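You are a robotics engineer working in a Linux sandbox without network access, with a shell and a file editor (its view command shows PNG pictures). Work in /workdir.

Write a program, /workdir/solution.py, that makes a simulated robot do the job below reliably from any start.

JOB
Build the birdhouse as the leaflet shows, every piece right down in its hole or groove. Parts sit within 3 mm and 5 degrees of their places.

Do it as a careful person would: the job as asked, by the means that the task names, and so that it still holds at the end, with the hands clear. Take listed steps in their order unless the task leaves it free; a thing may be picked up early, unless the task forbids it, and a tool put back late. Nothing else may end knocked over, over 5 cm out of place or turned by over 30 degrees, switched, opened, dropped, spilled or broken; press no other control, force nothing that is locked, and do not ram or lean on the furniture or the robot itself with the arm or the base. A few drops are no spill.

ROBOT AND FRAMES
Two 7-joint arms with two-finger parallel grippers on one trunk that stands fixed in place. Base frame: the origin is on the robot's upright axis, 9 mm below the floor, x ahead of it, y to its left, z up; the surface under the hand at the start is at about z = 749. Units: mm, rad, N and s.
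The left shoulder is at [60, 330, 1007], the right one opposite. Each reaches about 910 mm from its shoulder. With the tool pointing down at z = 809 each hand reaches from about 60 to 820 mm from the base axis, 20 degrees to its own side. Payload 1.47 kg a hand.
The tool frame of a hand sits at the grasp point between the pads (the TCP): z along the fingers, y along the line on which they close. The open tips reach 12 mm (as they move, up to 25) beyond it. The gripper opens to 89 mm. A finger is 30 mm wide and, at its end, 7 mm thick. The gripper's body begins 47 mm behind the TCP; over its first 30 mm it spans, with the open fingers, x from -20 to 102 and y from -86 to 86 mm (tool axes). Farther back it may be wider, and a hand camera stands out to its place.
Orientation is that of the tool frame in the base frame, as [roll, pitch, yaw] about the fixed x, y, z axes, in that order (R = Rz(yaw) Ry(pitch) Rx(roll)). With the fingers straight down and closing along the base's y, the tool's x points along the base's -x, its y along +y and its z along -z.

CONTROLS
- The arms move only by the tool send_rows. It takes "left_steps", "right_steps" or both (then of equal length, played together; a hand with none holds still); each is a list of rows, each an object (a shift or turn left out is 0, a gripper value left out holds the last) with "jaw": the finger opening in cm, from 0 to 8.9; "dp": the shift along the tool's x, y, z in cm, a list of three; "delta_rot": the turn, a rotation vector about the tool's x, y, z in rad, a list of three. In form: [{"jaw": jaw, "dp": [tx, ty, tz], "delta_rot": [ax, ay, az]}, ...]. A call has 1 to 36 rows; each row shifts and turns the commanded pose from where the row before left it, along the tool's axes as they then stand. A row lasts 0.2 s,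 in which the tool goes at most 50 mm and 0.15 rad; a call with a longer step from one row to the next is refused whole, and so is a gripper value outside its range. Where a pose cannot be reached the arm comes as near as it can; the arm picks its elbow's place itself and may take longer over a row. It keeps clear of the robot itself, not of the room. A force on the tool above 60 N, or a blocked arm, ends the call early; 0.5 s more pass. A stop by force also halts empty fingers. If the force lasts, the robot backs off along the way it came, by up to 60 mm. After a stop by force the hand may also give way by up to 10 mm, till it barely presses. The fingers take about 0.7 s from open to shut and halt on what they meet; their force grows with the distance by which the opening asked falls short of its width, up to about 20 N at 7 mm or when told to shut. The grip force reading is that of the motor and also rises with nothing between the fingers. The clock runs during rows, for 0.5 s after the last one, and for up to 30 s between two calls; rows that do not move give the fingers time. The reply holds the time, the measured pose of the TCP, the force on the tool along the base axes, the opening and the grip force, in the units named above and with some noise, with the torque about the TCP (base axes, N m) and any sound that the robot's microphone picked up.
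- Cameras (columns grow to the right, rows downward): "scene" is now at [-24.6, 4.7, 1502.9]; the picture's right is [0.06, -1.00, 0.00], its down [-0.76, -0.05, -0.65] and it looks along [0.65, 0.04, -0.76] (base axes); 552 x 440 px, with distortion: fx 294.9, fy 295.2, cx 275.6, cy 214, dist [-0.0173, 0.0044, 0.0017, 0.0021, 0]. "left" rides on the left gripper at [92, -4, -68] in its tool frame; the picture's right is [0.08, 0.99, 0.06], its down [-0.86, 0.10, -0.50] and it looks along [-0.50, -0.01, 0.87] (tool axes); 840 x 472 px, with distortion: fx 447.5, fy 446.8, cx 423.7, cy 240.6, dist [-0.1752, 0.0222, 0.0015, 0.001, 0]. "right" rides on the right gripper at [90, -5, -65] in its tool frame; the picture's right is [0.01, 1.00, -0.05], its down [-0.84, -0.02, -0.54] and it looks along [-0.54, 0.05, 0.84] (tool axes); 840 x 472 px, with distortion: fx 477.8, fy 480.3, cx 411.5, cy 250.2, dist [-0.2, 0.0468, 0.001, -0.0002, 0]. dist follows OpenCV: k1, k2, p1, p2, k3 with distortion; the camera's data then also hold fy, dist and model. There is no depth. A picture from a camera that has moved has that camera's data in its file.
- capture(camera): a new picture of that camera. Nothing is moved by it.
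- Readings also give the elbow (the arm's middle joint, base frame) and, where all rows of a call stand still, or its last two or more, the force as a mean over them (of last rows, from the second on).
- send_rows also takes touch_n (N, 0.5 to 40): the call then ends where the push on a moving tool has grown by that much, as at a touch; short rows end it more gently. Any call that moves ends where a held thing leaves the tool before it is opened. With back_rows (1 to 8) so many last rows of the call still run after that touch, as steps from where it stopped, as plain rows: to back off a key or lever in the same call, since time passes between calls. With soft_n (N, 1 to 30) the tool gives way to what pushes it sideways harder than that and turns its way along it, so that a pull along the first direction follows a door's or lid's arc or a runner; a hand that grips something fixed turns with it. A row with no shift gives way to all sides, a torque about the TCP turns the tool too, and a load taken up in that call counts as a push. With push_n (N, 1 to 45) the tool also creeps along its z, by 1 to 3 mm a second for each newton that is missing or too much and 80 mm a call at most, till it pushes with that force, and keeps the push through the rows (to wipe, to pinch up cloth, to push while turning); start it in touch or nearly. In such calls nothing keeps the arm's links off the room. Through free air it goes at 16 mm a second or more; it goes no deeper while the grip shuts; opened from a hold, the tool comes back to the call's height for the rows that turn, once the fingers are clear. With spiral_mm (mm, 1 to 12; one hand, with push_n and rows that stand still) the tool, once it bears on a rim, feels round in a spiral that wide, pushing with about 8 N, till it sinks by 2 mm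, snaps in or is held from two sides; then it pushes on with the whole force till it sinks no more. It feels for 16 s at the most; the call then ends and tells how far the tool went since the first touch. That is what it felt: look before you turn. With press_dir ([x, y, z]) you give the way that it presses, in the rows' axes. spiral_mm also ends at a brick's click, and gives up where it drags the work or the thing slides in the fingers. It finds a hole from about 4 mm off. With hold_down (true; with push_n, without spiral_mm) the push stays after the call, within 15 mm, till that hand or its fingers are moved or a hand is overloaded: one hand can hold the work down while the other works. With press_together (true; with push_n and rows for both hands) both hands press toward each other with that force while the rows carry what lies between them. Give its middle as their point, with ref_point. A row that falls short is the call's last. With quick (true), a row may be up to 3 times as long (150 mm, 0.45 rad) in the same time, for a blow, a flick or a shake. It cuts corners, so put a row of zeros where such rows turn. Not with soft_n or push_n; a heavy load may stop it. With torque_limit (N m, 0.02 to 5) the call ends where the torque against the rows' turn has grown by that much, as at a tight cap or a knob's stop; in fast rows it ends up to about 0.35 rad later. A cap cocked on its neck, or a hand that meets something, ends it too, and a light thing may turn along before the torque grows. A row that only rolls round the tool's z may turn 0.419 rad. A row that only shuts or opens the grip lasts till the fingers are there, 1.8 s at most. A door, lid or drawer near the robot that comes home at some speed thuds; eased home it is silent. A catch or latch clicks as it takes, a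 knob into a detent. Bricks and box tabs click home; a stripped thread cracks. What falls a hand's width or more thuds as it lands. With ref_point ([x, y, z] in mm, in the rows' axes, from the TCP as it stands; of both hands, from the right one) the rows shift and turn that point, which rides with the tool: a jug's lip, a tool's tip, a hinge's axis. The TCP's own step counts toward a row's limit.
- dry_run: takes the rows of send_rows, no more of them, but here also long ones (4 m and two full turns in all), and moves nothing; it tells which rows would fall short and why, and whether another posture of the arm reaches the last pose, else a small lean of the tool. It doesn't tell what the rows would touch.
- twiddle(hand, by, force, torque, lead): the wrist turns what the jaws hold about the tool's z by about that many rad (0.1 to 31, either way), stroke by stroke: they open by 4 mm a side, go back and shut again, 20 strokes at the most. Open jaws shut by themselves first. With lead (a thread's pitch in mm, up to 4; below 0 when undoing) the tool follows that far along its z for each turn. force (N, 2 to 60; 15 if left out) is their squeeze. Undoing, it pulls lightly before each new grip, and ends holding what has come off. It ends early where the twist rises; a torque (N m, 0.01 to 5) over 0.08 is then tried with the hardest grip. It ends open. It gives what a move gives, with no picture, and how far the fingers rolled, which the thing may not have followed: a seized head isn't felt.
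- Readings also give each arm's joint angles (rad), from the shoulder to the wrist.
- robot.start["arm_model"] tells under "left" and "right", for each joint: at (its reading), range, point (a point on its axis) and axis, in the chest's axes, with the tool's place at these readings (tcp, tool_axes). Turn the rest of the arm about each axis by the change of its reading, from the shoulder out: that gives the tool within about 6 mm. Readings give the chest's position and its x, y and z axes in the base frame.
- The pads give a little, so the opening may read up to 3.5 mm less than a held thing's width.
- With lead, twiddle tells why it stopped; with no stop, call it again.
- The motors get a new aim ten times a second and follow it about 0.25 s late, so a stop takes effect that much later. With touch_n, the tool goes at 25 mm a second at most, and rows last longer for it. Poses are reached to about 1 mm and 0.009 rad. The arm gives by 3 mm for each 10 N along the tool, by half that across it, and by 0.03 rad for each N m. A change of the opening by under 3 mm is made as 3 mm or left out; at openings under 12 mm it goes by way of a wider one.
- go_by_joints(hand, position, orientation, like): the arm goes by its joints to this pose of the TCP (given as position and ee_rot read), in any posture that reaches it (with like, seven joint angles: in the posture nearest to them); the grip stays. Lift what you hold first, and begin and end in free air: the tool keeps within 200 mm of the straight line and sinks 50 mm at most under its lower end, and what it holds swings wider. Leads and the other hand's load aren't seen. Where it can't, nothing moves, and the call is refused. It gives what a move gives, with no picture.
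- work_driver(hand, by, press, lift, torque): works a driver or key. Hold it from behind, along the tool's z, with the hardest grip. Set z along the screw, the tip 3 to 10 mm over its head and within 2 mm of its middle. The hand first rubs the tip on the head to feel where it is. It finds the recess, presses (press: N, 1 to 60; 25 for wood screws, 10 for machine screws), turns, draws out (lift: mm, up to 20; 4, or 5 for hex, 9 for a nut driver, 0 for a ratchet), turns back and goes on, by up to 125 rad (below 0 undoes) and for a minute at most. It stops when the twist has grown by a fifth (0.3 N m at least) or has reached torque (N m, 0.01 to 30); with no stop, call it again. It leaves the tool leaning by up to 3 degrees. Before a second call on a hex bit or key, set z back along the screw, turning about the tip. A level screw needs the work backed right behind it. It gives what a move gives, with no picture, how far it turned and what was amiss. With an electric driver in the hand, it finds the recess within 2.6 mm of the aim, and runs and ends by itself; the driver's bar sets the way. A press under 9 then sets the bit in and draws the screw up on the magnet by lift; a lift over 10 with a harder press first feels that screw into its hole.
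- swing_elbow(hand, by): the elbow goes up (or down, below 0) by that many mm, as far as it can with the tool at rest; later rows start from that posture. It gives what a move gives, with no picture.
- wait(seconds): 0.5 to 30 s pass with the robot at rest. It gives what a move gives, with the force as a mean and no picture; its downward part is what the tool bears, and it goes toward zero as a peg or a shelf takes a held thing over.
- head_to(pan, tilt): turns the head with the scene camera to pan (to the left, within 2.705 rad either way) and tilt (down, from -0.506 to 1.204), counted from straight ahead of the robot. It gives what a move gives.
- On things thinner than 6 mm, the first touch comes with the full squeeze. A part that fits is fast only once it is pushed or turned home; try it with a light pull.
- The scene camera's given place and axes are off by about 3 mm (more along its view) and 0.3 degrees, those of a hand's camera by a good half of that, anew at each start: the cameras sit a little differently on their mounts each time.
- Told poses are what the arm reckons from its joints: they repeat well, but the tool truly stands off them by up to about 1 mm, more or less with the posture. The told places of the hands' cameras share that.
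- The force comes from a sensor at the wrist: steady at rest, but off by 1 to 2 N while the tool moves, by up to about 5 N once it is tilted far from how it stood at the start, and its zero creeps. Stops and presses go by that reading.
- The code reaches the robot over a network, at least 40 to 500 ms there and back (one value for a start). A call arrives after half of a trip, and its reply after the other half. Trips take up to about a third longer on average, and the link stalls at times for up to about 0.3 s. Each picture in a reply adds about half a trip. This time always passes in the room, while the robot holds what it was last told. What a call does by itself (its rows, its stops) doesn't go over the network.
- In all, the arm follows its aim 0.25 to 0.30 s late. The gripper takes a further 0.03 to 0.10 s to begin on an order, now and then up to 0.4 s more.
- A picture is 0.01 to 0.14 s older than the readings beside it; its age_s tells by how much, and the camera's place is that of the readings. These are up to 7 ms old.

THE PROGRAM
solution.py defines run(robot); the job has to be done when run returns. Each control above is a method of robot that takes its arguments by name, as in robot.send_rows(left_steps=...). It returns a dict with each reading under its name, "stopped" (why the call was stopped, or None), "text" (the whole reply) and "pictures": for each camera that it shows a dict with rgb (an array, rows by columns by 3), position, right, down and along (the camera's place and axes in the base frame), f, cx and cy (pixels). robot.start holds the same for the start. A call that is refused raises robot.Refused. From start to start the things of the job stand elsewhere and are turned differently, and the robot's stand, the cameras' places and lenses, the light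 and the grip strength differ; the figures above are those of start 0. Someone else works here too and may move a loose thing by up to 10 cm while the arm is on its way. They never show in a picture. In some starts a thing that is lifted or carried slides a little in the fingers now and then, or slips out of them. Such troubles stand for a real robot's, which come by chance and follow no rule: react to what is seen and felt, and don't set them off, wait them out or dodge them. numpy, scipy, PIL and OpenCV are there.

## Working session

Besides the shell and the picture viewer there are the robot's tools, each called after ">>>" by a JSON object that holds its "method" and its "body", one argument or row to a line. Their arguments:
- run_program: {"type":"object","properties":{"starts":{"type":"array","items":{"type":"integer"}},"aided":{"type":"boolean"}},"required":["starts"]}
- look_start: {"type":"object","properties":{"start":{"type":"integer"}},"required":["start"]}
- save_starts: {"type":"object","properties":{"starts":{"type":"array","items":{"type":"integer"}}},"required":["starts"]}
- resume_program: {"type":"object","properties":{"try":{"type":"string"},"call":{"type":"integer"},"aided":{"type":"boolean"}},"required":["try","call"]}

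Start 0 reads:
time: 0.0
left_position: [451.9, 100.6, 1050.3]
left_ee_rot: [-3.14, 0.0, -3.14]
left_contact_force: [0.0, 0.0, 0.0]
left_wrist_torque: [0.0, 0.0, 0.0]
left_opening: 88.8
left_gripper_force: 0.0
left_joint angles: [0.527, -0.087, 0.002, 1.899, 0.002, 1.33, -2.611]
left_elbow: [82.9, 316.1, 1303.1]
right_position: [433.0, -312.2, 1000.0]
right_ee_rot: [-3.142, 0.0, 3.142]
right_contact_force: [0.0, 0.0, 0.0]
right_wrist_torque: [0.0, 0.0, 0.0]
right_opening: 88.8
right_gripper_force: 0.1
right_joint angles: [1.302, -0.738, -0.979, 2.251, -0.604, 1.395, -2.553]
right_elbow: [54.9, -510.9, 1243.0]
chest position: [0.0, 0.1, 1007.0]
chest axes: [[1.0, -0.0002, 0.0], [0.0002, 1.0, 0.0], [0.0, 0.0, 1.0]]
head pan, tilt: [0.061, 0.862]
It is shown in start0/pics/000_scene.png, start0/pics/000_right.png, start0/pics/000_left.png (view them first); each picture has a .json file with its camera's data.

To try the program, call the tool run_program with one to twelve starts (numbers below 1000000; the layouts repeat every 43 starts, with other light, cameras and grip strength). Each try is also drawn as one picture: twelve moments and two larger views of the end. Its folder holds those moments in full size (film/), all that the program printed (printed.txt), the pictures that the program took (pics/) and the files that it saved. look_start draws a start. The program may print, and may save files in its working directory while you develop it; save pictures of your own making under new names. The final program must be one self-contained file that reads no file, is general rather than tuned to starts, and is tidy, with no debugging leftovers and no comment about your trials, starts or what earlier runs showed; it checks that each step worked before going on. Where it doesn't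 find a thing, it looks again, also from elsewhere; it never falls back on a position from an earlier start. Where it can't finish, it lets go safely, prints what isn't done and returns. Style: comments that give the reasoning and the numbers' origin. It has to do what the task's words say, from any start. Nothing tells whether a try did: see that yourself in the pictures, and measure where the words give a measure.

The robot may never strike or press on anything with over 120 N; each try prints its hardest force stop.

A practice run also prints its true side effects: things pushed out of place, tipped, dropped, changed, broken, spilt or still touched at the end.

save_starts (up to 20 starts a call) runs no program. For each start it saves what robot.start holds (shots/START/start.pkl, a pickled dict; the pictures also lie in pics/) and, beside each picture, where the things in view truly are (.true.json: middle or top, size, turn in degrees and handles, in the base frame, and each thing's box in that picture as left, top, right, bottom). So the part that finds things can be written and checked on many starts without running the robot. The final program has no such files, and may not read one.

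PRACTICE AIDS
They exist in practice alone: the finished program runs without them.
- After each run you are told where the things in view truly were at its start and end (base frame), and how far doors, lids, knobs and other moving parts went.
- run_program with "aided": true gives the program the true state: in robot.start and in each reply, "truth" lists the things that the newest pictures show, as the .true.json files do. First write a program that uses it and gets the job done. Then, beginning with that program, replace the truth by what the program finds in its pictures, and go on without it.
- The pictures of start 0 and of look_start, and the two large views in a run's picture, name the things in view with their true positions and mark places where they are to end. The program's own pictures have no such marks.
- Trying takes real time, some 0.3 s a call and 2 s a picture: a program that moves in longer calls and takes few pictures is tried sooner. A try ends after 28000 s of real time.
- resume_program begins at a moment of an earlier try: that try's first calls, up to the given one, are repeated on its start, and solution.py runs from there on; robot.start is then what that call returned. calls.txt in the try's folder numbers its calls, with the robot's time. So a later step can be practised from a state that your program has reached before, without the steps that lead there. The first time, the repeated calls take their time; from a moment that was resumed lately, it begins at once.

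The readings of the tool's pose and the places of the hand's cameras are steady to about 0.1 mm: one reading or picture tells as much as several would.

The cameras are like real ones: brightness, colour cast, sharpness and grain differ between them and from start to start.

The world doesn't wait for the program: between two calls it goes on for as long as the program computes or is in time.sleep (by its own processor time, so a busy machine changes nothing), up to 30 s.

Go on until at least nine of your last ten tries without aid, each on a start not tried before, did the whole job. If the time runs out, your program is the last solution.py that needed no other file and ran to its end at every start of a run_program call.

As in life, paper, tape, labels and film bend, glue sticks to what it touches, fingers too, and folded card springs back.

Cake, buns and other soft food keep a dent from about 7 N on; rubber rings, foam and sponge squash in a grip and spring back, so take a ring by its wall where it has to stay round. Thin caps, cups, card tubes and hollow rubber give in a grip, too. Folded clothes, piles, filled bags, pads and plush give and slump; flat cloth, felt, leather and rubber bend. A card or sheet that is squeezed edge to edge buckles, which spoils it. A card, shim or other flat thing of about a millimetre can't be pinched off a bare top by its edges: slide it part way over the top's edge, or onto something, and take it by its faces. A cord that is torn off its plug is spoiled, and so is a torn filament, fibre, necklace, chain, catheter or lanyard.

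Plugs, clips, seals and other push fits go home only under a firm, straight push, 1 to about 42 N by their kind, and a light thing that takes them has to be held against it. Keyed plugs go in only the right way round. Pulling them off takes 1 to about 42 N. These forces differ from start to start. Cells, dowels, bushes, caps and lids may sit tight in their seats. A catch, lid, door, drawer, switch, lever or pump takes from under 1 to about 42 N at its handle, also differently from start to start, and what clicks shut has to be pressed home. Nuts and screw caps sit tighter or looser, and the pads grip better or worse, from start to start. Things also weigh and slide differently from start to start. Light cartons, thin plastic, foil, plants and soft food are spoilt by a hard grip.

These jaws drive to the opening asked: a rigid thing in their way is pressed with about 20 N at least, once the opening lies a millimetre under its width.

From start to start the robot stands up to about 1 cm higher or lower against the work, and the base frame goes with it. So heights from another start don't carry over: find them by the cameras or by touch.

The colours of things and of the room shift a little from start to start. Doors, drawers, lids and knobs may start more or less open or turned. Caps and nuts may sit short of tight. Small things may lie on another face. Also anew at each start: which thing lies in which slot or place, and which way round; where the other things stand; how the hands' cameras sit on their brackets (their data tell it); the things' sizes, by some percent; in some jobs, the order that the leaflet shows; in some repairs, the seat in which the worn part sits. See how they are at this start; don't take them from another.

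```bash
cd /workdir; ls -laR . | head -50; cat start0/pics/*.json; nproc; python -c "import cv2,scipy,numpy;print(cv2.__version__,scipy.__version__,numpy.__version__)"; pip list 2>/dev/null
```

```text
.:
total 16
drwxr-xr-x  4 agent agent 4096 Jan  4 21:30 .
drwxr-xr-x 22 root  root  4096 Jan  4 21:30 ..
drwxr-xr-x  2 agent agent 4096 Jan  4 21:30 pics
drwxr-xr-x  3 agent agent 4096 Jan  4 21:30 start0

./pics:
total 8
drwxr-xr-x 2 agent agent 4096 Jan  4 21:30 .
drwxr-xr-x 4 agent agent 4096 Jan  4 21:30 ..

./start0:
total 12
drwxr-xr-x 3 agent agent 4096 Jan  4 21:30 .
drwxr-xr-x 4 agent agent 4096 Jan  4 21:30 ..
drwxr-xr-x 2 agent agent 4096 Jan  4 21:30 pics

./start0/pics:
total 1424
drwxr-xr-x 2 agent agent   4096 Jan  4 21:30 .
drwxr-xr-x 3 agent agent   4096 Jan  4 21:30 ..
-rw-r--r-- 1 agent agent    273 Jan  1  1970 000_left.json
-rw-r--r-- 1 agent agent 478716 Jan  1  1970 000_left.png
-rw-r--r-- 1 agent agent    272 Jan  1  1970 000_right.json
-rw-r--r-- 1 agent agent 574925 Jan  1  1970 000_right.png
-rw-r--r-- 1 agent agent    271 Jan  1  1970 000_scene.json
-rw-r--r-- 1 agent agent 378445 Jan  1  1970 000_scene.png
{"position": [359.3, 96.4, 1118.9], "right": [-0.0842, 0.9944, -0.0636], "down": [0.8615, 0.1047, 0.4967], "along": [0.5007, -0.013, -0.8655], "f": 447.5, "cx": 423.7, "cy": 240.6, "fy": 446.8, "dist": [-0.1752, 0.0222, 0.0015, 0.001, 0], "model": "radial", "age_s": 0.024}{"position": [343.0, -317.5, 1065.9], "right": [-0.0107, 0.9988, 0.0473], "down": [0.8402, -0.0167, 0.5419], "along": [0.5421, 0.0456, -0.8391], "f": 477.8, "cx": 411.5, "cy": 250.2, "fy": 480.3, "dist": [-0.2, 0.0468, 0.001, -0.0002, 0], "model": "radial", "age_s": 0.03}{"position": [-24.6, 4.7, 1502.9], "right": [0.0601, -0.9982, 0.0], "down": [-0.758, -0.0457, -0.6507],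 "along": [0.6495, 0.0391, -0.7593], "f": 294.9, "cx": 275.6, "cy": 214.0, "fy": 295.2, "dist": [-0.0173, 0.0044, 0.0017, 0.0021, 0], "model": "radial", "age_s": 0.048}2
4.12.0 1.16.1 2.3.5
```

View /workdir/start0/pics/000_scene.png

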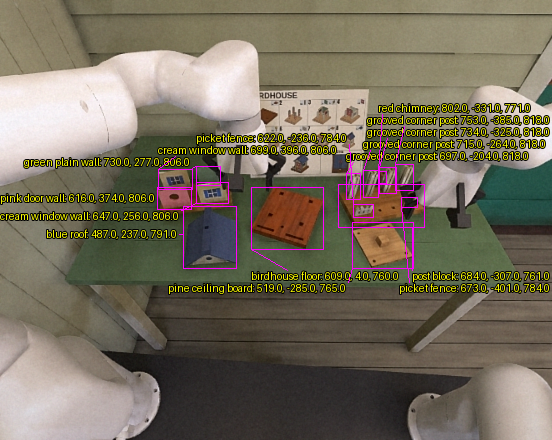

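View /workdir/start0/pics/000_right.png

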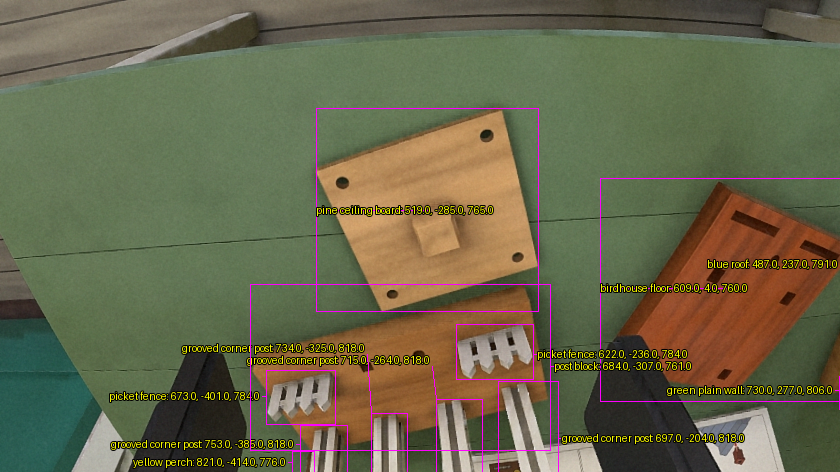

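View /workdir/start0/pics/000_left.png

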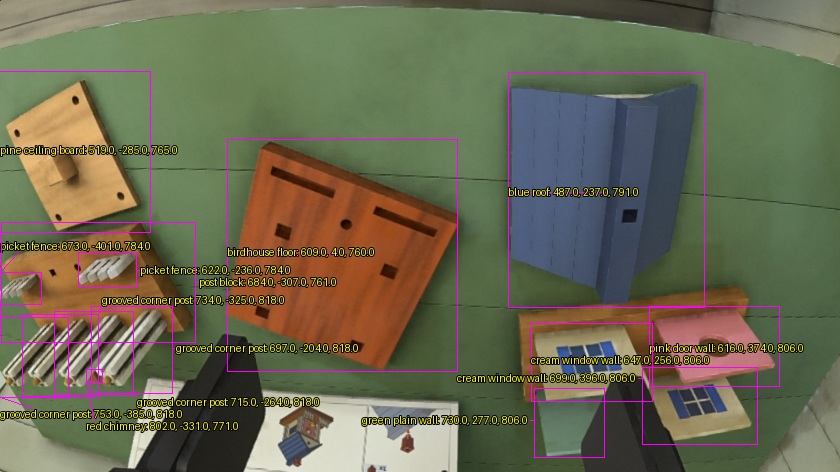

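>>> {"method": "save_starts", "body": {
  "starts": [0,1,2,3,4,5,6,7,8,9,10,11,12,13,14,15,16,17,18,19]
}}

```text
shots/0: start.pkl, pics/000_scene.true.json, pics/000_right.true.json, pics/000_left.true.json
shots/1: start.pkl, pics/000_scene.true.json, pics/000_right.true.json, pics/000_left.true.json
shots/2: start.pkl, pics/000_scene.true.json, pics/000_right.true.json, pics/000_left.true.json
shots/3: start.pkl, pics/000_scene.true.json, pics/000_right.true.json, pics/000_left.true.json
shots/4: start.pkl, pics/000_scene.true.json, pics/000_right.true.json, pics/000_left.true.json
shots/5: start.pkl, pics/000_scene.true.json, pics/000_right.true.json, pics/000_left.true.json
shots/6: start.pkl, pics/000_scene.true.json, pics/000_right.true.json, pics/000_left.true.json
shots/7: start.pkl, pics/000_scene.true.json, pics/000_right.true.json, pics/000_left.true.json
shots/8: start.pkl, pics/000_scene.true.json, pics/000_right.true.json, pics/000_left.true.json
shots/9: start.pkl, pics/000_scene.true.json, pics/000_right.true.json, pics/000_left.true.json
shots/10: start.pkl, pics/000_scene.true.json, pics/000_right.true.json, pics/000_left.true.json
shots/11: start.pkl, pics/000_scene.true.json, pics/000_right.true.json, pics/000_left.true.json
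shots/12: start.pkl, pics/000_scene.true.json, pics/000_right.true.json, pics/000_left.true.json
shots/13: start.pkl, pics/000_scene.true.json, pics/000_right.true.json, pics/000_left.true.json
shots/14: start.pkl, pics/000_scene.true.json, pics/000_right.true.json, pics/000_left.true.json
shots/15: start.pkl, pics/000_scene.true.json, pics/000_right.true.json, pics/000_left.true.json
shots/16: start.pkl, pics/000_scene.true.json, pics/000_right.true.json, pics/000_left.true.json
shots/17: start.pkl, pics/000_scene.true.json, pics/000_right.true.json, pics/000_left.true.json
shots/18: start.pkl, pics/000_scene.true.json, pics/000_right.true.json, pics/000_left.true.json
shots/19: start.pkl, pics/000_scene.true.json, pics/000_right.true.json, pics/000_left.true.json
```

>>> {"method": "look_start", "body": {
  "start": 1
}}

```text
time: 0.0
left_position: [384.0, 75.1, 1087.2]
left_ee_rot: [-3.141, 0.0, -3.142]
left_contact_force: [0.0, 0.0, 0.0]
left_wrist_torque: [0.0, 0.0, 0.0]
left_opening: 88.8
left_gripper_force: 0.0
left_joint angles: [0.761, -0.223, -0.084, 1.932, -0.019, 1.433, -2.459]
left_elbow: [52.9, 343.0, 1304.0]
right_position: [458.1, -317.0, 1004.4]
right_ee_rot: [3.142, 0.002, 3.141]
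right_contact_force: [0.0, 0.0, 0.0]
right_wrist_torque: [0.0, 0.0, 0.0]
right_opening: 88.8
right_gripper_force: 0.1
right_joint angles: [1.449, -0.77, -1.086, 2.157, -0.67, 1.443, -2.531]
right_elbow: [83.1, -521.0, 1233.9]
chest position: [0.1, -0.0, 1007.0]
chest axes: [[1.0, 0.0002, 0.0], [-0.0002, 1.0, 0.0], [0.0, 0.0, 1.0]]
head pan, tilt: [0.026, 0.93]
pictures: runs/002_start1/pics/000_scene.png, runs/002_start1/pics/000_right.png, runs/002_start1/pics/000_left.png
```

```bash
cd /workdir; for f in shots/0/pics/*.true.json; do echo $f; cat $f; echo; done; python -c "
import pickle
d=pickle.load(open('shots/0/start.pkl','rb'))
for k,v in d.items():
    if k=='pictures':
        for c,p in v.items(): print(c,{a:(b if a!='rgb' else b.shape) for a,b in p.items()})
    else: print(k,':',v)
"
```

```text
shots/0/pics/000_left.true.json
{"time_s": 0.0, "things": [{"name": "birdhouse floor", "centre": [609.0, 4.0, 760.0], "size": [181.0, 199.0, 21.0], "yaw": -107.0, "tilt": 0, "foot_top_z": [749.0, 770.0], "box": [227, 139, 457, 371]}, {"name": "grooved corner post", "centre": [697.0, -204.0, 818.0], "size": [23.0, 23.0, 116.0], "yaw": 107.0, "tilt": 0, "foot_top_z": [760.0, 875.0], "box": [91, 306, 172, 393]}, {"name": "grooved corner post", "centre": [715.0, -264.0, 818.0], "size": [23.0, 23.0, 116.0], "yaw": 107.0, "tilt": 0, "foot_top_z": [760.0, 875.0], "box": [54, 311, 133, 395]}, {"name": "grooved corner post", "centre": [734.0, -325.0, 818.0], "size": [23.0, 23.0, 116.0], "yaw": -161.0, "tilt": 0, "foot_top_z": [760.0, 875.0], "box": [22, 314, 98, 396]}, {"name": "grooved corner post", "centre": [753.0, -385.0, 818.0], "size": [23.0, 23.0, 116.0], "yaw": 107.0, "tilt": 0, "foot_top_z": [760.0, 875.0], "box": [-3, 317, 68, 397]}, {"name": "pink door wall", "centre":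 [616.0, 374.0, 806.0], "size": [91.0, 6.0, 94.0], "yaw": 105.0, "tilt": 0, "foot_top_z": [759.0, 853.0], "box": [649, 306, 779, 386]}, {"name": "cream window wall", "centre": [647.0, 256.0, 806.0], "size": [91.0, 6.0, 94.0], "yaw": 105.0, "tilt": 0, "foot_top_z": [759.0, 853.0], "box": [531, 323, 652, 401]}, {"name": "green plain wall", "centre": [730.0, 277.0, 806.0], "size": [91.0, 6.0, 94.0], "yaw": 105.0, "tilt": 0, "foot_top_z": [759.0, 853.0], "box": [534, 388, 604, 457]}, {"name": "cream window wall", "centre": [699.0, 396.0, 806.0], "size": [91.0, 6.0, 94.0], "yaw": 105.0, "tilt": 0, "foot_top_z": [759.0, 853.0], "box": [642, 367, 757, 444]}, {"name": "picket fence", "centre": [622.0, -236.0, 784.0], "size": [57.0, 8.0, 51.0], "yaw": 107.0, "tilt": 0, "foot_top_z": [759.0, 810.0], "box": [78, 252, 136, 287]}, {"name": "picket fence", "centre": [673.0, -401.0, 784.0], "size": [57.0, 8.0, 51.0], "yaw": 107.0, "tilt": 0, "foot_top_z": [759.0, 810.0], "box": [-4, 272, 41, 304]}, {"name": "yellow perch", "centre": [821.0, -414.0, 776.0], "size": [27.0, 26.0, 53.0], "yaw": -172.0, "tilt": 0, "foot_top_z": [749.0, 803.0]}, {"name": "pine ceiling board", "centre": [519.0, -285.0, 765.0], "size": [134.0, 134.0, 32.0], "yaw": 109.0, "tilt": 0, "foot_top_z": [749.0, 781.0], "box": [-1, 71, 150, 232]}, {"name": "blue roof", "centre": [487.0, 237.0, 791.0], "size": [153.0, 159.0, 84.0], "yaw": 99.0, "tilt": 0, "foot_top_z": [749.0, 833.0], "box": [508, 72, 704, 307]}, {"name": "red chimney", "centre": [802.0, -331.0, 771.0], "size": [25.0, 25.0, 43.0], "yaw": 8.0, "tilt": 0, "foot_top_z": [749.0, 792.0], "box": [86, 369, 102, 383]}, {"name": "post block", "centre": [684.0, -307.0, 761.0], "size": [248.0, 130.0, 23.0], "yaw": -73.0, "tilt": 0, "foot_top_z": [749.0, 772.0], "box":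 [1, 222, 195, 342]}]}
shots/0/pics/000_right.true.json
{"time_s": 0.0, "things": [{"name": "birdhouse floor", "centre": [609.0, 4.0, 760.0], "size": [181.0, 199.0, 21.0], "yaw": -107.0, "tilt": 0, "foot_top_z": [749.0, 770.0], "box": [600, 178, 854, 401]}, {"name": "grooved corner post", "centre": [697.0, -204.0, 818.0], "size": [23.0, 23.0, 116.0], "yaw": 107.0, "tilt": 0, "foot_top_z": [760.0, 875.0], "box": [498, 381, 558, 495]}, {"name": "grooved corner post", "centre": [715.0, -264.0, 818.0], "size": [23.0, 23.0, 116.0], "yaw": 107.0, "tilt": 0, "foot_top_z": [760.0, 875.0], "box": [436, 399, 482, 510]}, {"name": "grooved corner post", "centre": [734.0, -325.0, 818.0], "size": [23.0, 23.0, 116.0], "yaw": -161.0, "tilt": 0, "foot_top_z": [760.0, 875.0], "box": [371, 413, 407, 524]}, {"name": "grooved corner post", "centre": [753.0, -385.0, 818.0], "size": [23.0, 23.0, 116.0], "yaw": 107.0, "tilt": 0, "foot_top_z": [760.0, 875.0], "box": [300, 425, 347, 535]}, {"name": "pink door wall", "centre": [616.0, 374.0, 806.0], "size": [91.0, 6.0, 94.0], "yaw": 105.0, "tilt": 0, "foot_top_z": [759.0, 853.0]}, {"name": "cream window wall", "centre": [647.0, 256.0, 806.0], "size": [91.0, 6.0, 94.0], "yaw": 105.0, "tilt": 0, "foot_top_z": [759.0, 853.0]}, {"name": "green plain wall", "centre": [730.0, 277.0, 806.0], "size": [91.0, 6.0, 94.0], "yaw": 105.0, "tilt": 0, "foot_top_z": [759.0, 853.0], "box": [839, 376, 864, 409]}, {"name": "cream window wall", "centre": [699.0, 396.0, 806.0], "size": [91.0, 6.0, 94.0], "yaw": 105.0, "tilt": 0, "foot_top_z": [759.0, 853.0]}, {"name": "picket fence", "centre": [622.0, -236.0, 784.0], "size": [57.0, 8.0, 51.0], "yaw": 107.0, "tilt": 0, "foot_top_z": [759.0, 810.0], "box": [456, 324, 533, 379]}, {"name": "picket fence", "centre": [673.0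, -401.0, 784.0], "size": [57.0, 8.0, 51.0], "yaw": 107.0, "tilt": 0, "foot_top_z": [759.0, 810.0], "box": [266, 370, 335, 424]}, {"name": "yellow perch", "centre": [821.0, -414.0, 776.0], "size": [27.0, 26.0, 53.0], "yaw": -172.0, "tilt": 0, "foot_top_z": [749.0, 803.0], "box": [292, 451, 314, 502]}, {"name": "pine ceiling board", "centre": [519.0, -285.0, 765.0], "size": [134.0, 134.0, 32.0], "yaw": 109.0, "tilt": 0, "foot_top_z": [749.0, 781.0], "box": [316, 108, 538, 311]}, {"name": "blue roof", "centre": [487.0, 237.0, 791.0], "size": [153.0, 159.0, 84.0], "yaw": 99.0, "tilt": 0, "foot_top_z": [749.0, 833.0], "box": [864, 256, 868, 268]}, {"name": "red chimney", "centre": [802.0, -331.0, 771.0], "size": [25.0, 25.0, 43.0], "yaw": 8.0, "tilt": 0, "foot_top_z": [749.0, 792.0]}, {"name": "post block", "centre": [684.0, -307.0, 761.0], "size": [248.0, 130.0, 23.0], "yaw": -73.0, "tilt": 0, "foot_top_z": [749.0, 772.0], "box": [250, 284, 550, 450]}]}
shots/0/pics/000_scene.true.json
{"time_s": 0.0, "things": [{"name": "birdhouse floor", "centre": [609.0, 4.0, 760.0], "size": [181.0, 199.0, 21.0], "yaw": -107.0, "tilt": 0, "foot_top_z": [749.0, 770.0], "box": [251, 187, 323, 249]}, {"name": "grooved corner post", "centre": [697.0, -204.0, 818.0], "size": [23.0, 23.0, 116.0], "yaw": 107.0, "tilt": 0, "foot_top_z": [760.0, 875.0], "box": [346, 173, 360, 199]}, {"name": "grooved corner post", "centre": [715.0, -264.0, 818.0], "size": [23.0, 23.0, 116.0], "yaw": 107.0, "tilt": 0, "foot_top_z": [760.0, 875.0], "box": [363, 170, 378, 197]}, {"name": "grooved corner post", "centre": [734.0, -325.0, 818.0], "size": [23.0, 23.0, 116.0], "yaw": -161.0, "tilt": 0, "foot_top_z": [760.0, 875.0], "box": [379, 167, 396, 193]}, {"name": "grooved corner post", "centre": [753.0, -385.0, 818.0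], "size": [23.0, 23.0, 116.0], "yaw": 107.0, "tilt": 0, "foot_top_z": [760.0, 875.0], "box": [395, 164, 413, 190]}, {"name": "pink door wall", "centre": [616.0, 374.0, 806.0], "size": [91.0, 6.0, 94.0], "yaw": 105.0, "tilt": 0, "foot_top_z": [759.0, 853.0], "box": [157, 187, 191, 209]}, {"name": "cream window wall", "centre": [647.0, 256.0, 806.0], "size": [91.0, 6.0, 94.0], "yaw": 105.0, "tilt": 0, "foot_top_z": [759.0, 853.0], "box": [196, 182, 228, 203]}, {"name": "green plain wall", "centre": [730.0, 277.0, 806.0], "size": [91.0, 6.0, 94.0], "yaw": 105.0, "tilt": 0, "foot_top_z": [759.0, 853.0], "box": [196, 166, 220, 185]}, {"name": "cream window wall", "centre": [699.0, 396.0, 806.0], "size": [91.0, 6.0, 94.0], "yaw": 105.0, "tilt": 0, "foot_top_z": [759.0, 853.0], "box": [158, 169, 192, 189]}, {"name": "picket fence", "centre": [622.0, -236.0, 784.0], "size": [57.0, 8.0, 51.0], "yaw": 107.0, "tilt": 0, "foot_top_z": [759.0, 810.0], "box": [353, 204, 373, 217]}, {"name": "picket fence", "centre": [673.0, -401.0, 784.0], "size": [57.0, 8.0, 51.0], "yaw": 107.0, "tilt": 0, "foot_top_z": [759.0, 810.0], "box": [401, 197, 417, 207]}, {"name": "yellow perch", "centre": [821.0, -414.0, 776.0], "size": [27.0, 26.0, 53.0], "yaw": -172.0, "tilt": 0, "foot_top_z": [749.0, 803.0]}, {"name": "pine ceiling board", "centre": [519.0, -285.0, 765.0], "size": [134.0, 134.0, 32.0], "yaw": 109.0, "tilt": 0, "foot_top_z": [749.0, 781.0], "box": [352, 222, 413, 268]}, {"name": "blue roof", "centre": [487.0, 237.0, 791.0], "size": [153.0, 159.0, 84.0], "yaw": 99.0, "tilt": 0, "foot_top_z": [749.0, 833.0], "box": [183, 206, 236, 268]}, {"name": "red chimney", "centre": [802.0, -331.0, 771.0], "size": [25.0, 25.0, 43.0], "yaw": 8.0, "tilt": 0, "foot_top_z": [749.0, 792.0], "box": [378, 171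, 386, 183]}, {"name": "post block", "centre": [684.0, -307.0, 761.0], "size": [248.0, 130.0, 23.0], "yaw": -73.0, "tilt": 0, "foot_top_z": [749.0, 772.0], "box": [338, 184, 424, 227]}]}
stopped : None
text : time: 0.0
left_position: [451.9, 100.6, 1050.3]
left_ee_rot: [-3.14, 0.0, -3.14]
left_contact_force: [0.0, 0.0, 0.0]
left_wrist_torque: [0.0, 0.0, 0.0]
left_opening: 88.8
left_gripper_force: 0.0
left_joint angles: [0.527, -0.087, 0.002, 1.899, 0.002, 1.33, -2.611]
left_elbow: [82.9, 316.1, 1303.1]
right_position: [433.0, -312.2, 1000.0]
right_ee_rot: [-3.142, 0.0, 3.142]
right_contact_force: [0.0, 0.0, 0.0]
right_wrist_torque: [0.0, 0.0, 0.0]
right_opening: 88.8
right_gripper_force: 0.1
right_joint angles: [1.302, -0.738, -0.979, 2.251, -0.604, 1.395, -2.553]
right_elbow: [54.9, -510.9, 1243.0]
chest position: [0.0, 0.1, 1007.0]
chest axes: [[1.0, -0.0002, 0.0], [0.0002, 1.0, 0.0], [0.0, 0.0, 1.0]]
head pan, tilt: [0.061, 0.862]
time : 0.0
left_position : [451.9, 100.6, 1050.3]
left_ee_rot : [-3.14, 0.0, -3.14]
left_contact_force : [0.0, 0.0, 0.0]
left_wrist_torque : [0.0, 0.0, 0.0]
left_opening : 88.8
left_gripper_force : 0.0
left_joint angles : [0.527, -0.087, 0.002, 1.899, 0.002, 1.33, -2.611]
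left_elbow : [82.9, 316.1, 1303.1]
right_position : [433.0, -312.2, 1000.0]
right_ee_rot : [-3.142, 0.0, 3.142]
right_contact_force : [0.0, 0.0, 0.0]
right_wrist_torque : [0.0, 0.0, 0.0]
right_opening : 88.8
right_gripper_force : 0.1
right_joint angles : [1.302, -0.738, -0.979, 2.251, -0.604, 1.395, -2.553]
right_elbow : [54.9, -510.9, 1243.0]
chest position : [0.0, 0.1, 1007.0]
chest axes : [[1.0, -0.0002, 0.0], [0.0002, 1.0, 0.0], [0.0, 0.0, 1.0]]
head pan, tilt : [0.061, 0.862]
scene {'position': array([ -24.6,    4.7, 1502.9]), 'right': array([ 0.0601, -0.9982,  0.    ]), 'down': array([-0.758 , -0.0457, -0.6507]), 'along': array([ 0.6495,  0.0391, -0.7593]), 'f': 294.9, 'cx': 275.6, 'cy': 214.0, 'fy': 295.2, 'dist': array([-0.0173,  0.0044,  0.0017,  0.0021,  0.    ]), 'model': 'radial', 'age_s': 0.048, 'rgb': (440, 552, 3)}
right {'position': array([ 343. , -317.5, 1065.9]), 'right': array([-0.0107,  0.9988,  0.0473]), 'down': array([ 0.8402, -0.0167,  0.5419]), 'along': array([ 0.5421,  0.0456, -0.8391]), 'f': 477.8, 'cx': 411.5, 'cy': 250.2, 'fy': 480.3, 'dist': array([-0.2   ,  0.0468,  0.001 , -0.0002,  0.    ]), 'model': 'radial', 'age_s': 0.03, 'rgb': (472, 840, 3)}
left {'position': array([ 359.3,   96.4, 1118.9]), 'right': array([-0.0842,  0.9944, -0.0636]), 'down': array([0.8615, 0.1047, 0.4967]), 'along': array([ 0.5007, -0.013 , -0.8655]), 'f': 447.5, 'cx': 423.7, 'cy': 240.6, 'fy': 446.8, 'dist': array([-0.1752,  0.0222,  0.0015,  0.001 ,  0.    ]), 'model': 'radial', 'age_s': 0.024, 'rgb': (472, 840, 3)}
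arm_model : {'left': {'at': [0.52622, -0.08657, 0.00244, 1.89805, 0.0014, 1.32959, -2.61101], 'range': [[-3.05433, 3.05433], [-2.02458, 2.05949], [-3.05433, 3.05433], [-0.05236, 3.15905], [-3.05433, 3.05433], [-1.65806, 3.10669], [-3.05433, 3.05433]], 'point': [[60.0, 330.0, 0.0], [60.0, 330.0, 0.0], [38.1, 342.7, 291.9], [83.2, 316.3, 296.4], [386.4, 139.3, 290.1], [386.4, 139.3, 290.1], [452.0, 100.8, 193.1]], 'axis': [[0.0, 0.0, -1.0], [0.5023, 0.8647, 0.0], [0.0748, -0.0434, -0.9963], [0.5044, 0.8635, 0.0002], [-0.8386, 0.4898, 0.2384], [0.5041, 0.8636, -0.0011], [0.0001, 0.0012, 1.0]], 'slides': [False, False, False, False, False, False, False], 'tcp': [452.0, 100.6, 43.3], 'tool_axes': [[-1.0, -0.0022, 0.0001], [-0.0022, 1.0, -0.0012], [-0.0001, -0.0012, -1.0]]}, 'right': {'at': [1.30132, -0.73793, -0.97948, 2.252, -0.60301, 1.39452, -2.55429], 'range': [[-3.05433, 3.05433], [-2.02458, 2.05949], [-3.05433, 3.05433], [-0.05236, 3.15905], [-3.05433, 3.05433], [-1.65806, 3.10669], [-3.05433, 3.05433]], 'point': [[60.0, -330.0, 0.0], [60.0, -330.0, 0.0], [7.5, -520.0, 216.8], [55.3, -510.7, 236.5], [369.7, -354.3, 239.5], [369.7, -354.3, 239.5], [433.0, -312.2, 142.6]], 'axis': [[0.0, 0.0, 1.0], [-0.9639, 0.2662, 0.0], [-0.1791, -0.6485, 0.7398], [-0.3739, 0.7405, 0.5585], [0.8197, 0.5455, -0.1745], [-0.554, 0.8325, 0.0001], [0.0007, 0.0006, -1.0]], 'slides': [False, False, False, False, False, False, False], 'tcp': [433.1, -312.1, -7.2], 'tool_axes': [[-1.0, 0.0002, -0.0007], [0.0002, 1.0, 0.0006], [0.0007, 0.0006, -1.0]]}}
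```

View /workdir/runs/002_start1/pics/000_scene.png

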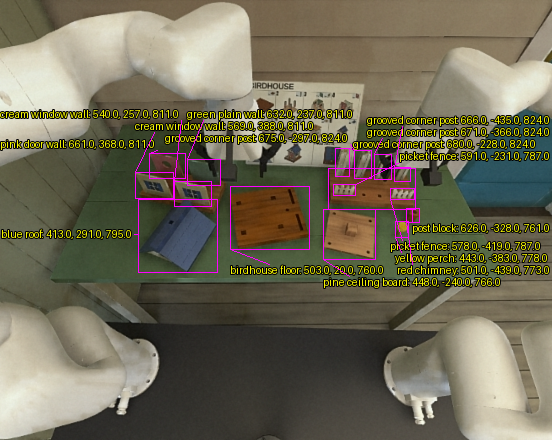

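>>> {"method": "save_starts", "body": {
  "starts": [20,21,22,23,24,25,26,27,28,29,30,31,32,33,34,35,36,37,38,39]
}}

```text
shots/20: start.pkl, pics/000_scene.true.json, pics/000_right.true.json, pics/000_left.true.json
shots/21: start.pkl, pics/000_scene.true.json, pics/000_right.true.json, pics/000_left.true.json
shots/22: start.pkl, pics/000_scene.true.json, pics/000_right.true.json, pics/000_left.true.json
shots/23: start.pkl, pics/000_scene.true.json, pics/000_right.true.json, pics/000_left.true.json
shots/24: start.pkl, pics/000_scene.true.json, pics/000_right.true.json, pics/000_left.true.json
shots/25: start.pkl, pics/000_scene.true.json, pics/000_right.true.json, pics/000_left.true.json
shots/26: start.pkl, pics/000_scene.true.json, pics/000_right.true.json, pics/000_left.true.json
shots/27: start.pkl, pics/000_scene.true.json, pics/000_right.true.json, pics/000_left.true.json
shots/28: start.pkl, pics/000_scene.true.json, pics/000_right.true.json, pics/000_left.true.json
shots/29: start.pkl, pics/000_scene.true.json, pics/000_right.true.json, pics/000_left.true.json
shots/30: start.pkl, pics/000_scene.true.json, pics/000_right.true.json, pics/000_left.true.json
shots/31: start.pkl, pics/000_scene.true.json, pics/000_right.true.json, pics/000_left.true.json
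shots/32: start.pkl, pics/000_scene.true.json, pics/000_right.true.json, pics/000_left.true.json
shots/33: start.pkl, pics/000_scene.true.json, pics/000_right.true.json, pics/000_left.true.json
shots/34: start.pkl, pics/000_scene.true.json, pics/000_right.true.json, pics/000_left.true.json
shots/35: start.pkl, pics/000_scene.true.json, pics/000_right.true.json, pics/000_left.true.json
shots/36: start.pkl, pics/000_scene.true.json, pics/000_right.true.json, pics/000_left.true.json
shots/37: start.pkl, pics/000_scene.true.json, pics/000_right.true.json, pics/000_left.true.json
shots/38: start.pkl, pics/000_scene.true.json, pics/000_right.true.json, pics/000_left.true.json
shots/39: start.pkl, pics/000_scene.true.json, pics/000_right.true.json, pics/000_left.true.json
```

>>> {"method": "save_starts", "body": {
  "starts": [40,41,42,43,44,45,86,87]
}}

```text
shots/40: start.pkl, pics/000_scene.true.json, pics/000_right.true.json, pics/000_left.true.json
shots/41: start.pkl, pics/000_scene.true.json, pics/000_right.true.json, pics/000_left.true.json
shots/42: start.pkl, pics/000_scene.true.json, pics/000_right.true.json, pics/000_left.true.json
shots/43: start.pkl, pics/000_scene.true.json, pics/000_right.true.json, pics/000_left.true.json
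shots/44: start.pkl, pics/000_scene.true.json, pics/000_right.true.json, pics/000_left.true.json
shots/45: start.pkl, pics/000_scene.true.json, pics/000_right.true.json, pics/000_left.true.json
shots/86: start.pkl, pics/000_scene.true.json, pics/000_right.true.json, pics/000_left.true.json
shots/87: start.pkl, pics/000_scene.true.json, pics/000_right.true.json, pics/000_left.true.json
```

```bash
cd /workdir; mkdir -p dev; cat > dev/common.py <<'E'
import json,pickle,glob,numpy as np,cv2
def truth(s):
    out={}
    for c in ('scene','left','right'):
        for t in json.load(open(f'/workdir/shots/{s}/pics/000_{c}.true.json'))['things']:
            out[(t['name'],tuple(t['centre']))]=t
    return list(out.values())
def start(s): return pickle.load(open(f'/workdir/shots/{s}/start.pkl','rb'))
E
cd dev; python -c "
from common import *
names=set()
for s in list(range(46))+[86,87]:
    T=truth(s); d=start(s)
    for t in T:names.add(t['name'])
    def g(n,sz=True):
        t=[t for t in T if t['name']==n]
        if not t: return '--'
        t=t[0]
        return '%d,%d,y%d'%(t['centre'][0],t['centre'][1],t['yaw'])+(' %dx%dx%d'%tuple(t['size']) if sz else '')+(' T%d'%t['tilt'] if t['tilt'] else '')
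    print(s,len(T),'z%d'%T[0]['foot_top_z'][0],'F',g('birdhouse floor'),'B',g('post block',0),'C',g('pine ceiling board',0),'R',g('blue roof',0),'ch',g('red chimney',0),'p',g('yellow perch',0),'D',g('pink door wall',0))
print(names)
ims=[start(s)['scene']['rgb'][40:320,60:500] for s in range(16)]
M=np.vstack([np.hstack(ims[i*4:i*4+4]) for i in range(4)])
cv2.imwrite('m.png',M[:,:,::-1])
"
```

```text
0 16 z749 F 609,4,y-107 181x199x21 B 684,-307,y-73 C 519,-285,y109 R 487,237,y99 ch 802,-331,y8 p 821,-414,y-172 D 616,374,y105
1 16 z749 F 503,20,y13 199x218x23 B 626,-328,y-94 C 448,-240,y-103 R 413,291,y-111 ch 501,-439,y-108 p 443,-383,y-6 D 661,368,y78
2 16 z739 F 518,-11,y12 179x196x21 B 688,-263,y-89 C 420,-232,y76 R 409,312,y-81 ch 457,-360,y170 p 583,-268,y51 D 658,302,y107
3 14 z744 F 603,-155,y-105 195x214x23 B -- C 462,-408,y-29 R 561,142,y-15 ch 719,-556,y-101 p -- D 659,-529,y78
4 16 z734 F 628,-148,y-8 186x204x22 B -- C 476,-351,y-169 R 579,140,y-29 ch 507,-546,y-38 p 372,-490,y49 D 600,-512,y76
5 16 z749 F 566,110,y28 178x195x21 B 666,-167,y-93 C 503,-243,y-79 R 441,375,y-12 ch 803,-179,y-177 p 786,-386,y6 D 708,384,y121
6 16 z743 F 625,-27,y-23 203x223x24 B -- C 458,-207,y10 R 505,222,y91 ch 526,-417,y-17 p 408,-50,y-58 D 694,-294,y-101
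7 16 z743 F 462,-20,y-177 198x217x23 B 588,-281,y-81 C 361,-255,y27 R 548,249,y41 ch 605,-451,y82 p 291,-22,y161 D 299,225,y97
8 16 z731 F 572,46,y-90 194x212x22 B 649,316,y100 C 446,-274,y-87 R 474,305,y-169 ch 737,-5,y-54 p 475,-119,y167 D 552,-264,y-87
9 16 z744 F 612,-59,y-86 197x216x23 B -- C 509,-330,y-104 R 498,289,y-1 ch 646,-368,y69 p 440,-50,y-41 D 744,298,y83
10 16 z746 F 548,10,y-78 202x221x23 B 654,308,y92 C 452,-299,y134 R 455,228,y102 ch 604,-136,y-44 p 496,-154,y170 D 725,-289,y-83
11 16 z738 F 559,-138,y27 184x201x21 B 633,-459,y-93 C 477,-464,y0 R 526,184,y-13 ch 785,-480,y13 p 763,-75,y-33 D 717,242,y-123
12 16 z743 F 445,98,y117 188x206x22 B -- C 351,-163,y-86 R 347,434,y-132 ch 651,-253,y50 p 633,41,y-38 D 441,-296,y76
13 16 z740 F 409,2,y158 204x223x24 B 593,-191,y-89 C 408,-243,y86 R 422,281,y86 ch 615,-471,y169 p 333,-363,y180 D 670,391,y94
14 16 z741 F 513,-114,y-175 179x196x21 B -- C 388,-436,y-80 R 330,238,y176 ch 552,-520,y-4 p 696,-396,y-157 D 631,-278,y-85
15 16 z737 F 467,18,y163 181x198x21 B 638,-300,y-112 C 446,-364,y-14 R 678,292,y5 ch 683,-438,y-106 p 437,-164,y28 D 464,325,y-77
16 16 z730 F 457,135,y-94 201x220x23 B 523,-132,y-85 C 348,-107,y-83 R 326,427,y25 ch 641,-75,y-76 p 505,-309,y-115 D 481,465,y-97
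17 16 z732 F 503,149,y145 190x208x22 B -- C 434,-214,y17 R 431,403,y141 ch 519,-58,y-127 p 792,-207,y173 D 584,413,y85
18 16 z733 F 525,33,y171 187x205x22 B 514,-260,y-89 C 336,-240,y-98 R 396,370,y-95 ch 434,-352,y-102 p 365,50,y44 D 664,336,y-112
19 16 z733 F 560,102,y89 198x217x23 B 641,-234,y-80 C 443,-171,y107 R 327,322,y-21 ch 740,-92,y109 T86 p 334,54,y111 D 479,357,y91
20 16 z739 F 477,-2,y69 200x219x23 B 569,-321,y-91 C 384,-298,y-97 R 371,265,y-153 ch 696,-335,y-68 p 447,-141,y-93 D 537,216,y84
21 16 z750 F 559,13,y-172 183x200x21 B 608,-257,y-76 C 425,-352,y69 R 489,253,y57 ch 691,-436,y96 p 801,-375,y111 D 676,345,y63
22 16 z743 F 515,-49,y-107 176x193x20 B -- C 325,-375,y-32 R 429,266,y-98 ch 338,-40,y127 p 389,-230,y155 D 623,-254,y77
23 16 z740 F 450,-34,y-109 186x204x22 B -- C 411,-323,y-175 R 494,255,y79 ch 630,-108,y-161 p 720,-11,y-53 D 705,-222,y78
24 16 z746 F 674,66,y-5 184x202x21 B -- C 456,-203,y76 R 507,274,y114 ch 737,-379,y154 p 416,0,y76 D 659,255,y98
25 16 z749 F 559,102,y-73 188x206x22 B -- C 418,-101,y105 R 381,374,y-84 ch 613,-333,y100 p 365,50,y-53 D 616,494,y93
26 16 z744 F 427,-1,y85 189x207x22 B 666,200,y90 C 329,-298,y172 R 466,323,y-153 ch 624,-401,y25 p 649,-477,y140 D 575,-216,y-100
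27 16 z736 F 604,-64,y0 176x193x20 B 703,-329,y-105 C 511,-299,y178 R 506,265,y121 ch 582,-415,y165 p 764,-140,y-37 D 766,248,y-78
28 16 z746 F 581,-37,y-116 178x195x21 B -- C 423,-263,y-118 R 485,256,y171 ch 770,-301,y-124 p 455,-432,y-173 D 732,200,y86
29 16 z744 F 586,-40,y-103 180x197x21 B 689,-288,y-122 C 485,-264,y-88 R 488,248,y97 ch 435,-372,y-81 p 551,-392,y74 D 784,270,y-102
30 16 z747 F 495,64,y-6 204x223x24 B -- C 514,-247,y-174 R 380,310,y-78 ch 667,-415,y156 T86 p 465,-139,y-134 D 758,-146,y-75
31 16 z736 F 483,228,y80 192x210x22 B 570,-144,y-69 C 354,-12,y-165 R 334,466,y-103 ch 497,-215,y129 p 492,64,y-10 D 494,572,y-91
32 16 z733 F 579,-49,y84 191x209x22 B 623,-307,y-89 C 444,-316,y-93 R 551,159,y178 ch 441,-165,y-168 p 367,-415,y-55 D 703,180,y91
33 16 z742 F 489,61,y117 202x221x23 B 637,-229,y-97 C 440,-266,y4 R 435,305,y-4 ch 631,-35,y-107 T86 p 715,38,y40 D 602,423,y-104
34 16 z741 F 586,-41,y90 179x196x21 B -- C 551,-312,y-172 R 458,176,y-91 ch 492,-176,y25 p 608,-175,y-116 D 701,-354,y89
35 16 z738 F 555,-6,y-119 206x225x24 B -- C 420,-261,y-106 R 513,251,y177 ch 698,-265,y-101 p 662,-512,y-9 D 658,354,y83
36 16 z748 F 533,46,y-91 183x201x21 B 541,-212,y-93 C 361,-322,y-3 R 411,375,y-43 ch 275,-40,y93 p 338,-28,y-100 D 599,382,y-98
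37 16 z745 F 579,102,y24 191x209x22 B 552,381,y-82 C 470,-278,y-155 R 380,326,y10 ch 403,-72,y15 p 415,67,y129 D 663,-311,y102
38 16 z745 F 605,-17,y164 189x207x22 B 545,-319,y-110 C 362,-315,y-18 R 441,276,y-4 ch 672,-268,y-39 p 340,-81,y153 D 729,328,y81
39 16 z735 F 492,111,y-168 191x209x22 B -- C 434,-131,y-173 R 358,360,y-89 ch 358,-17,y-84 p 640,148,y99 D 558,-67,y-90
40 16 z734 F 535,20,y77 200x219x23 B -- C 482,-239,y168 R 484,345,y45 ch 587,-382,y-92 p 638,-459,y157 D 768,-170,y88
41 16 z741 F 451,149,y29 192x210x22 B -- C 450,-104,y119 R 536,467,y-2 ch 451,-229,y104 p 824,-41,y-69 D 287,502,y-98
42 16 z731 F 600,25,y16 179x196x21 B -- C 530,-251,y124 R 491,230,y-79 ch 674,-313,y38 p 808,-404,y-155 D 610,305,y104
43 16 z749 F 609,4,y-107 181x199x21 B 684,-307,y-73 C 519,-285,y109 R 487,237,y99 ch 802,-331,y8 p 821,-414,y-172 D 616,374,y105
44 16 z749 F 503,20,y13 199x218x23 B 626,-328,y-94 C 448,-240,y-103 R 413,291,y-111 ch 501,-439,y-108 p 443,-383,y-6 D 661,368,y78
45 16 z739 F 518,-11,y12 179x196x21 B -- C 420,-232,y76 R 409,312,y-81 ch 457,-360,y170 p 583,-268,y51 D 658,302,y107
86 14 z749 F 609,4,y-107 181x199x21 B 684,-307,y-73 C 519,-285,y109 R 487,237,y99 ch -- p -- D 616,374,y105
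87 16 z749 F 503,20,y13 199x218x23 B 626,-328,y-94 C 448,-240,y-103 R 413,291,y-111 ch 501,-439,y-108 p 443,-383,y-6 D 661,368,y78
{'pink door wall', 'red chimney', 'yellow perch', 'birdhouse floor', 'post block', 'picket fence', 'green plain wall', 'cream window wall', 'blue roof', 'wall block', 'pine ceiling board', 'grooved corner post'}Traceback (most recent call last):
  File "<string>", line 14, in <module>
    ims=[start(s)['scene']['rgb'][40:320,60:500] for s in range(16)]
         ~~~~~~~~^^^^^^^^^
KeyError: 'scene'
```

View /workdir/dev/m.png

```text
The path /workdir/dev/m.png does not exist. Please provide a valid path.
```

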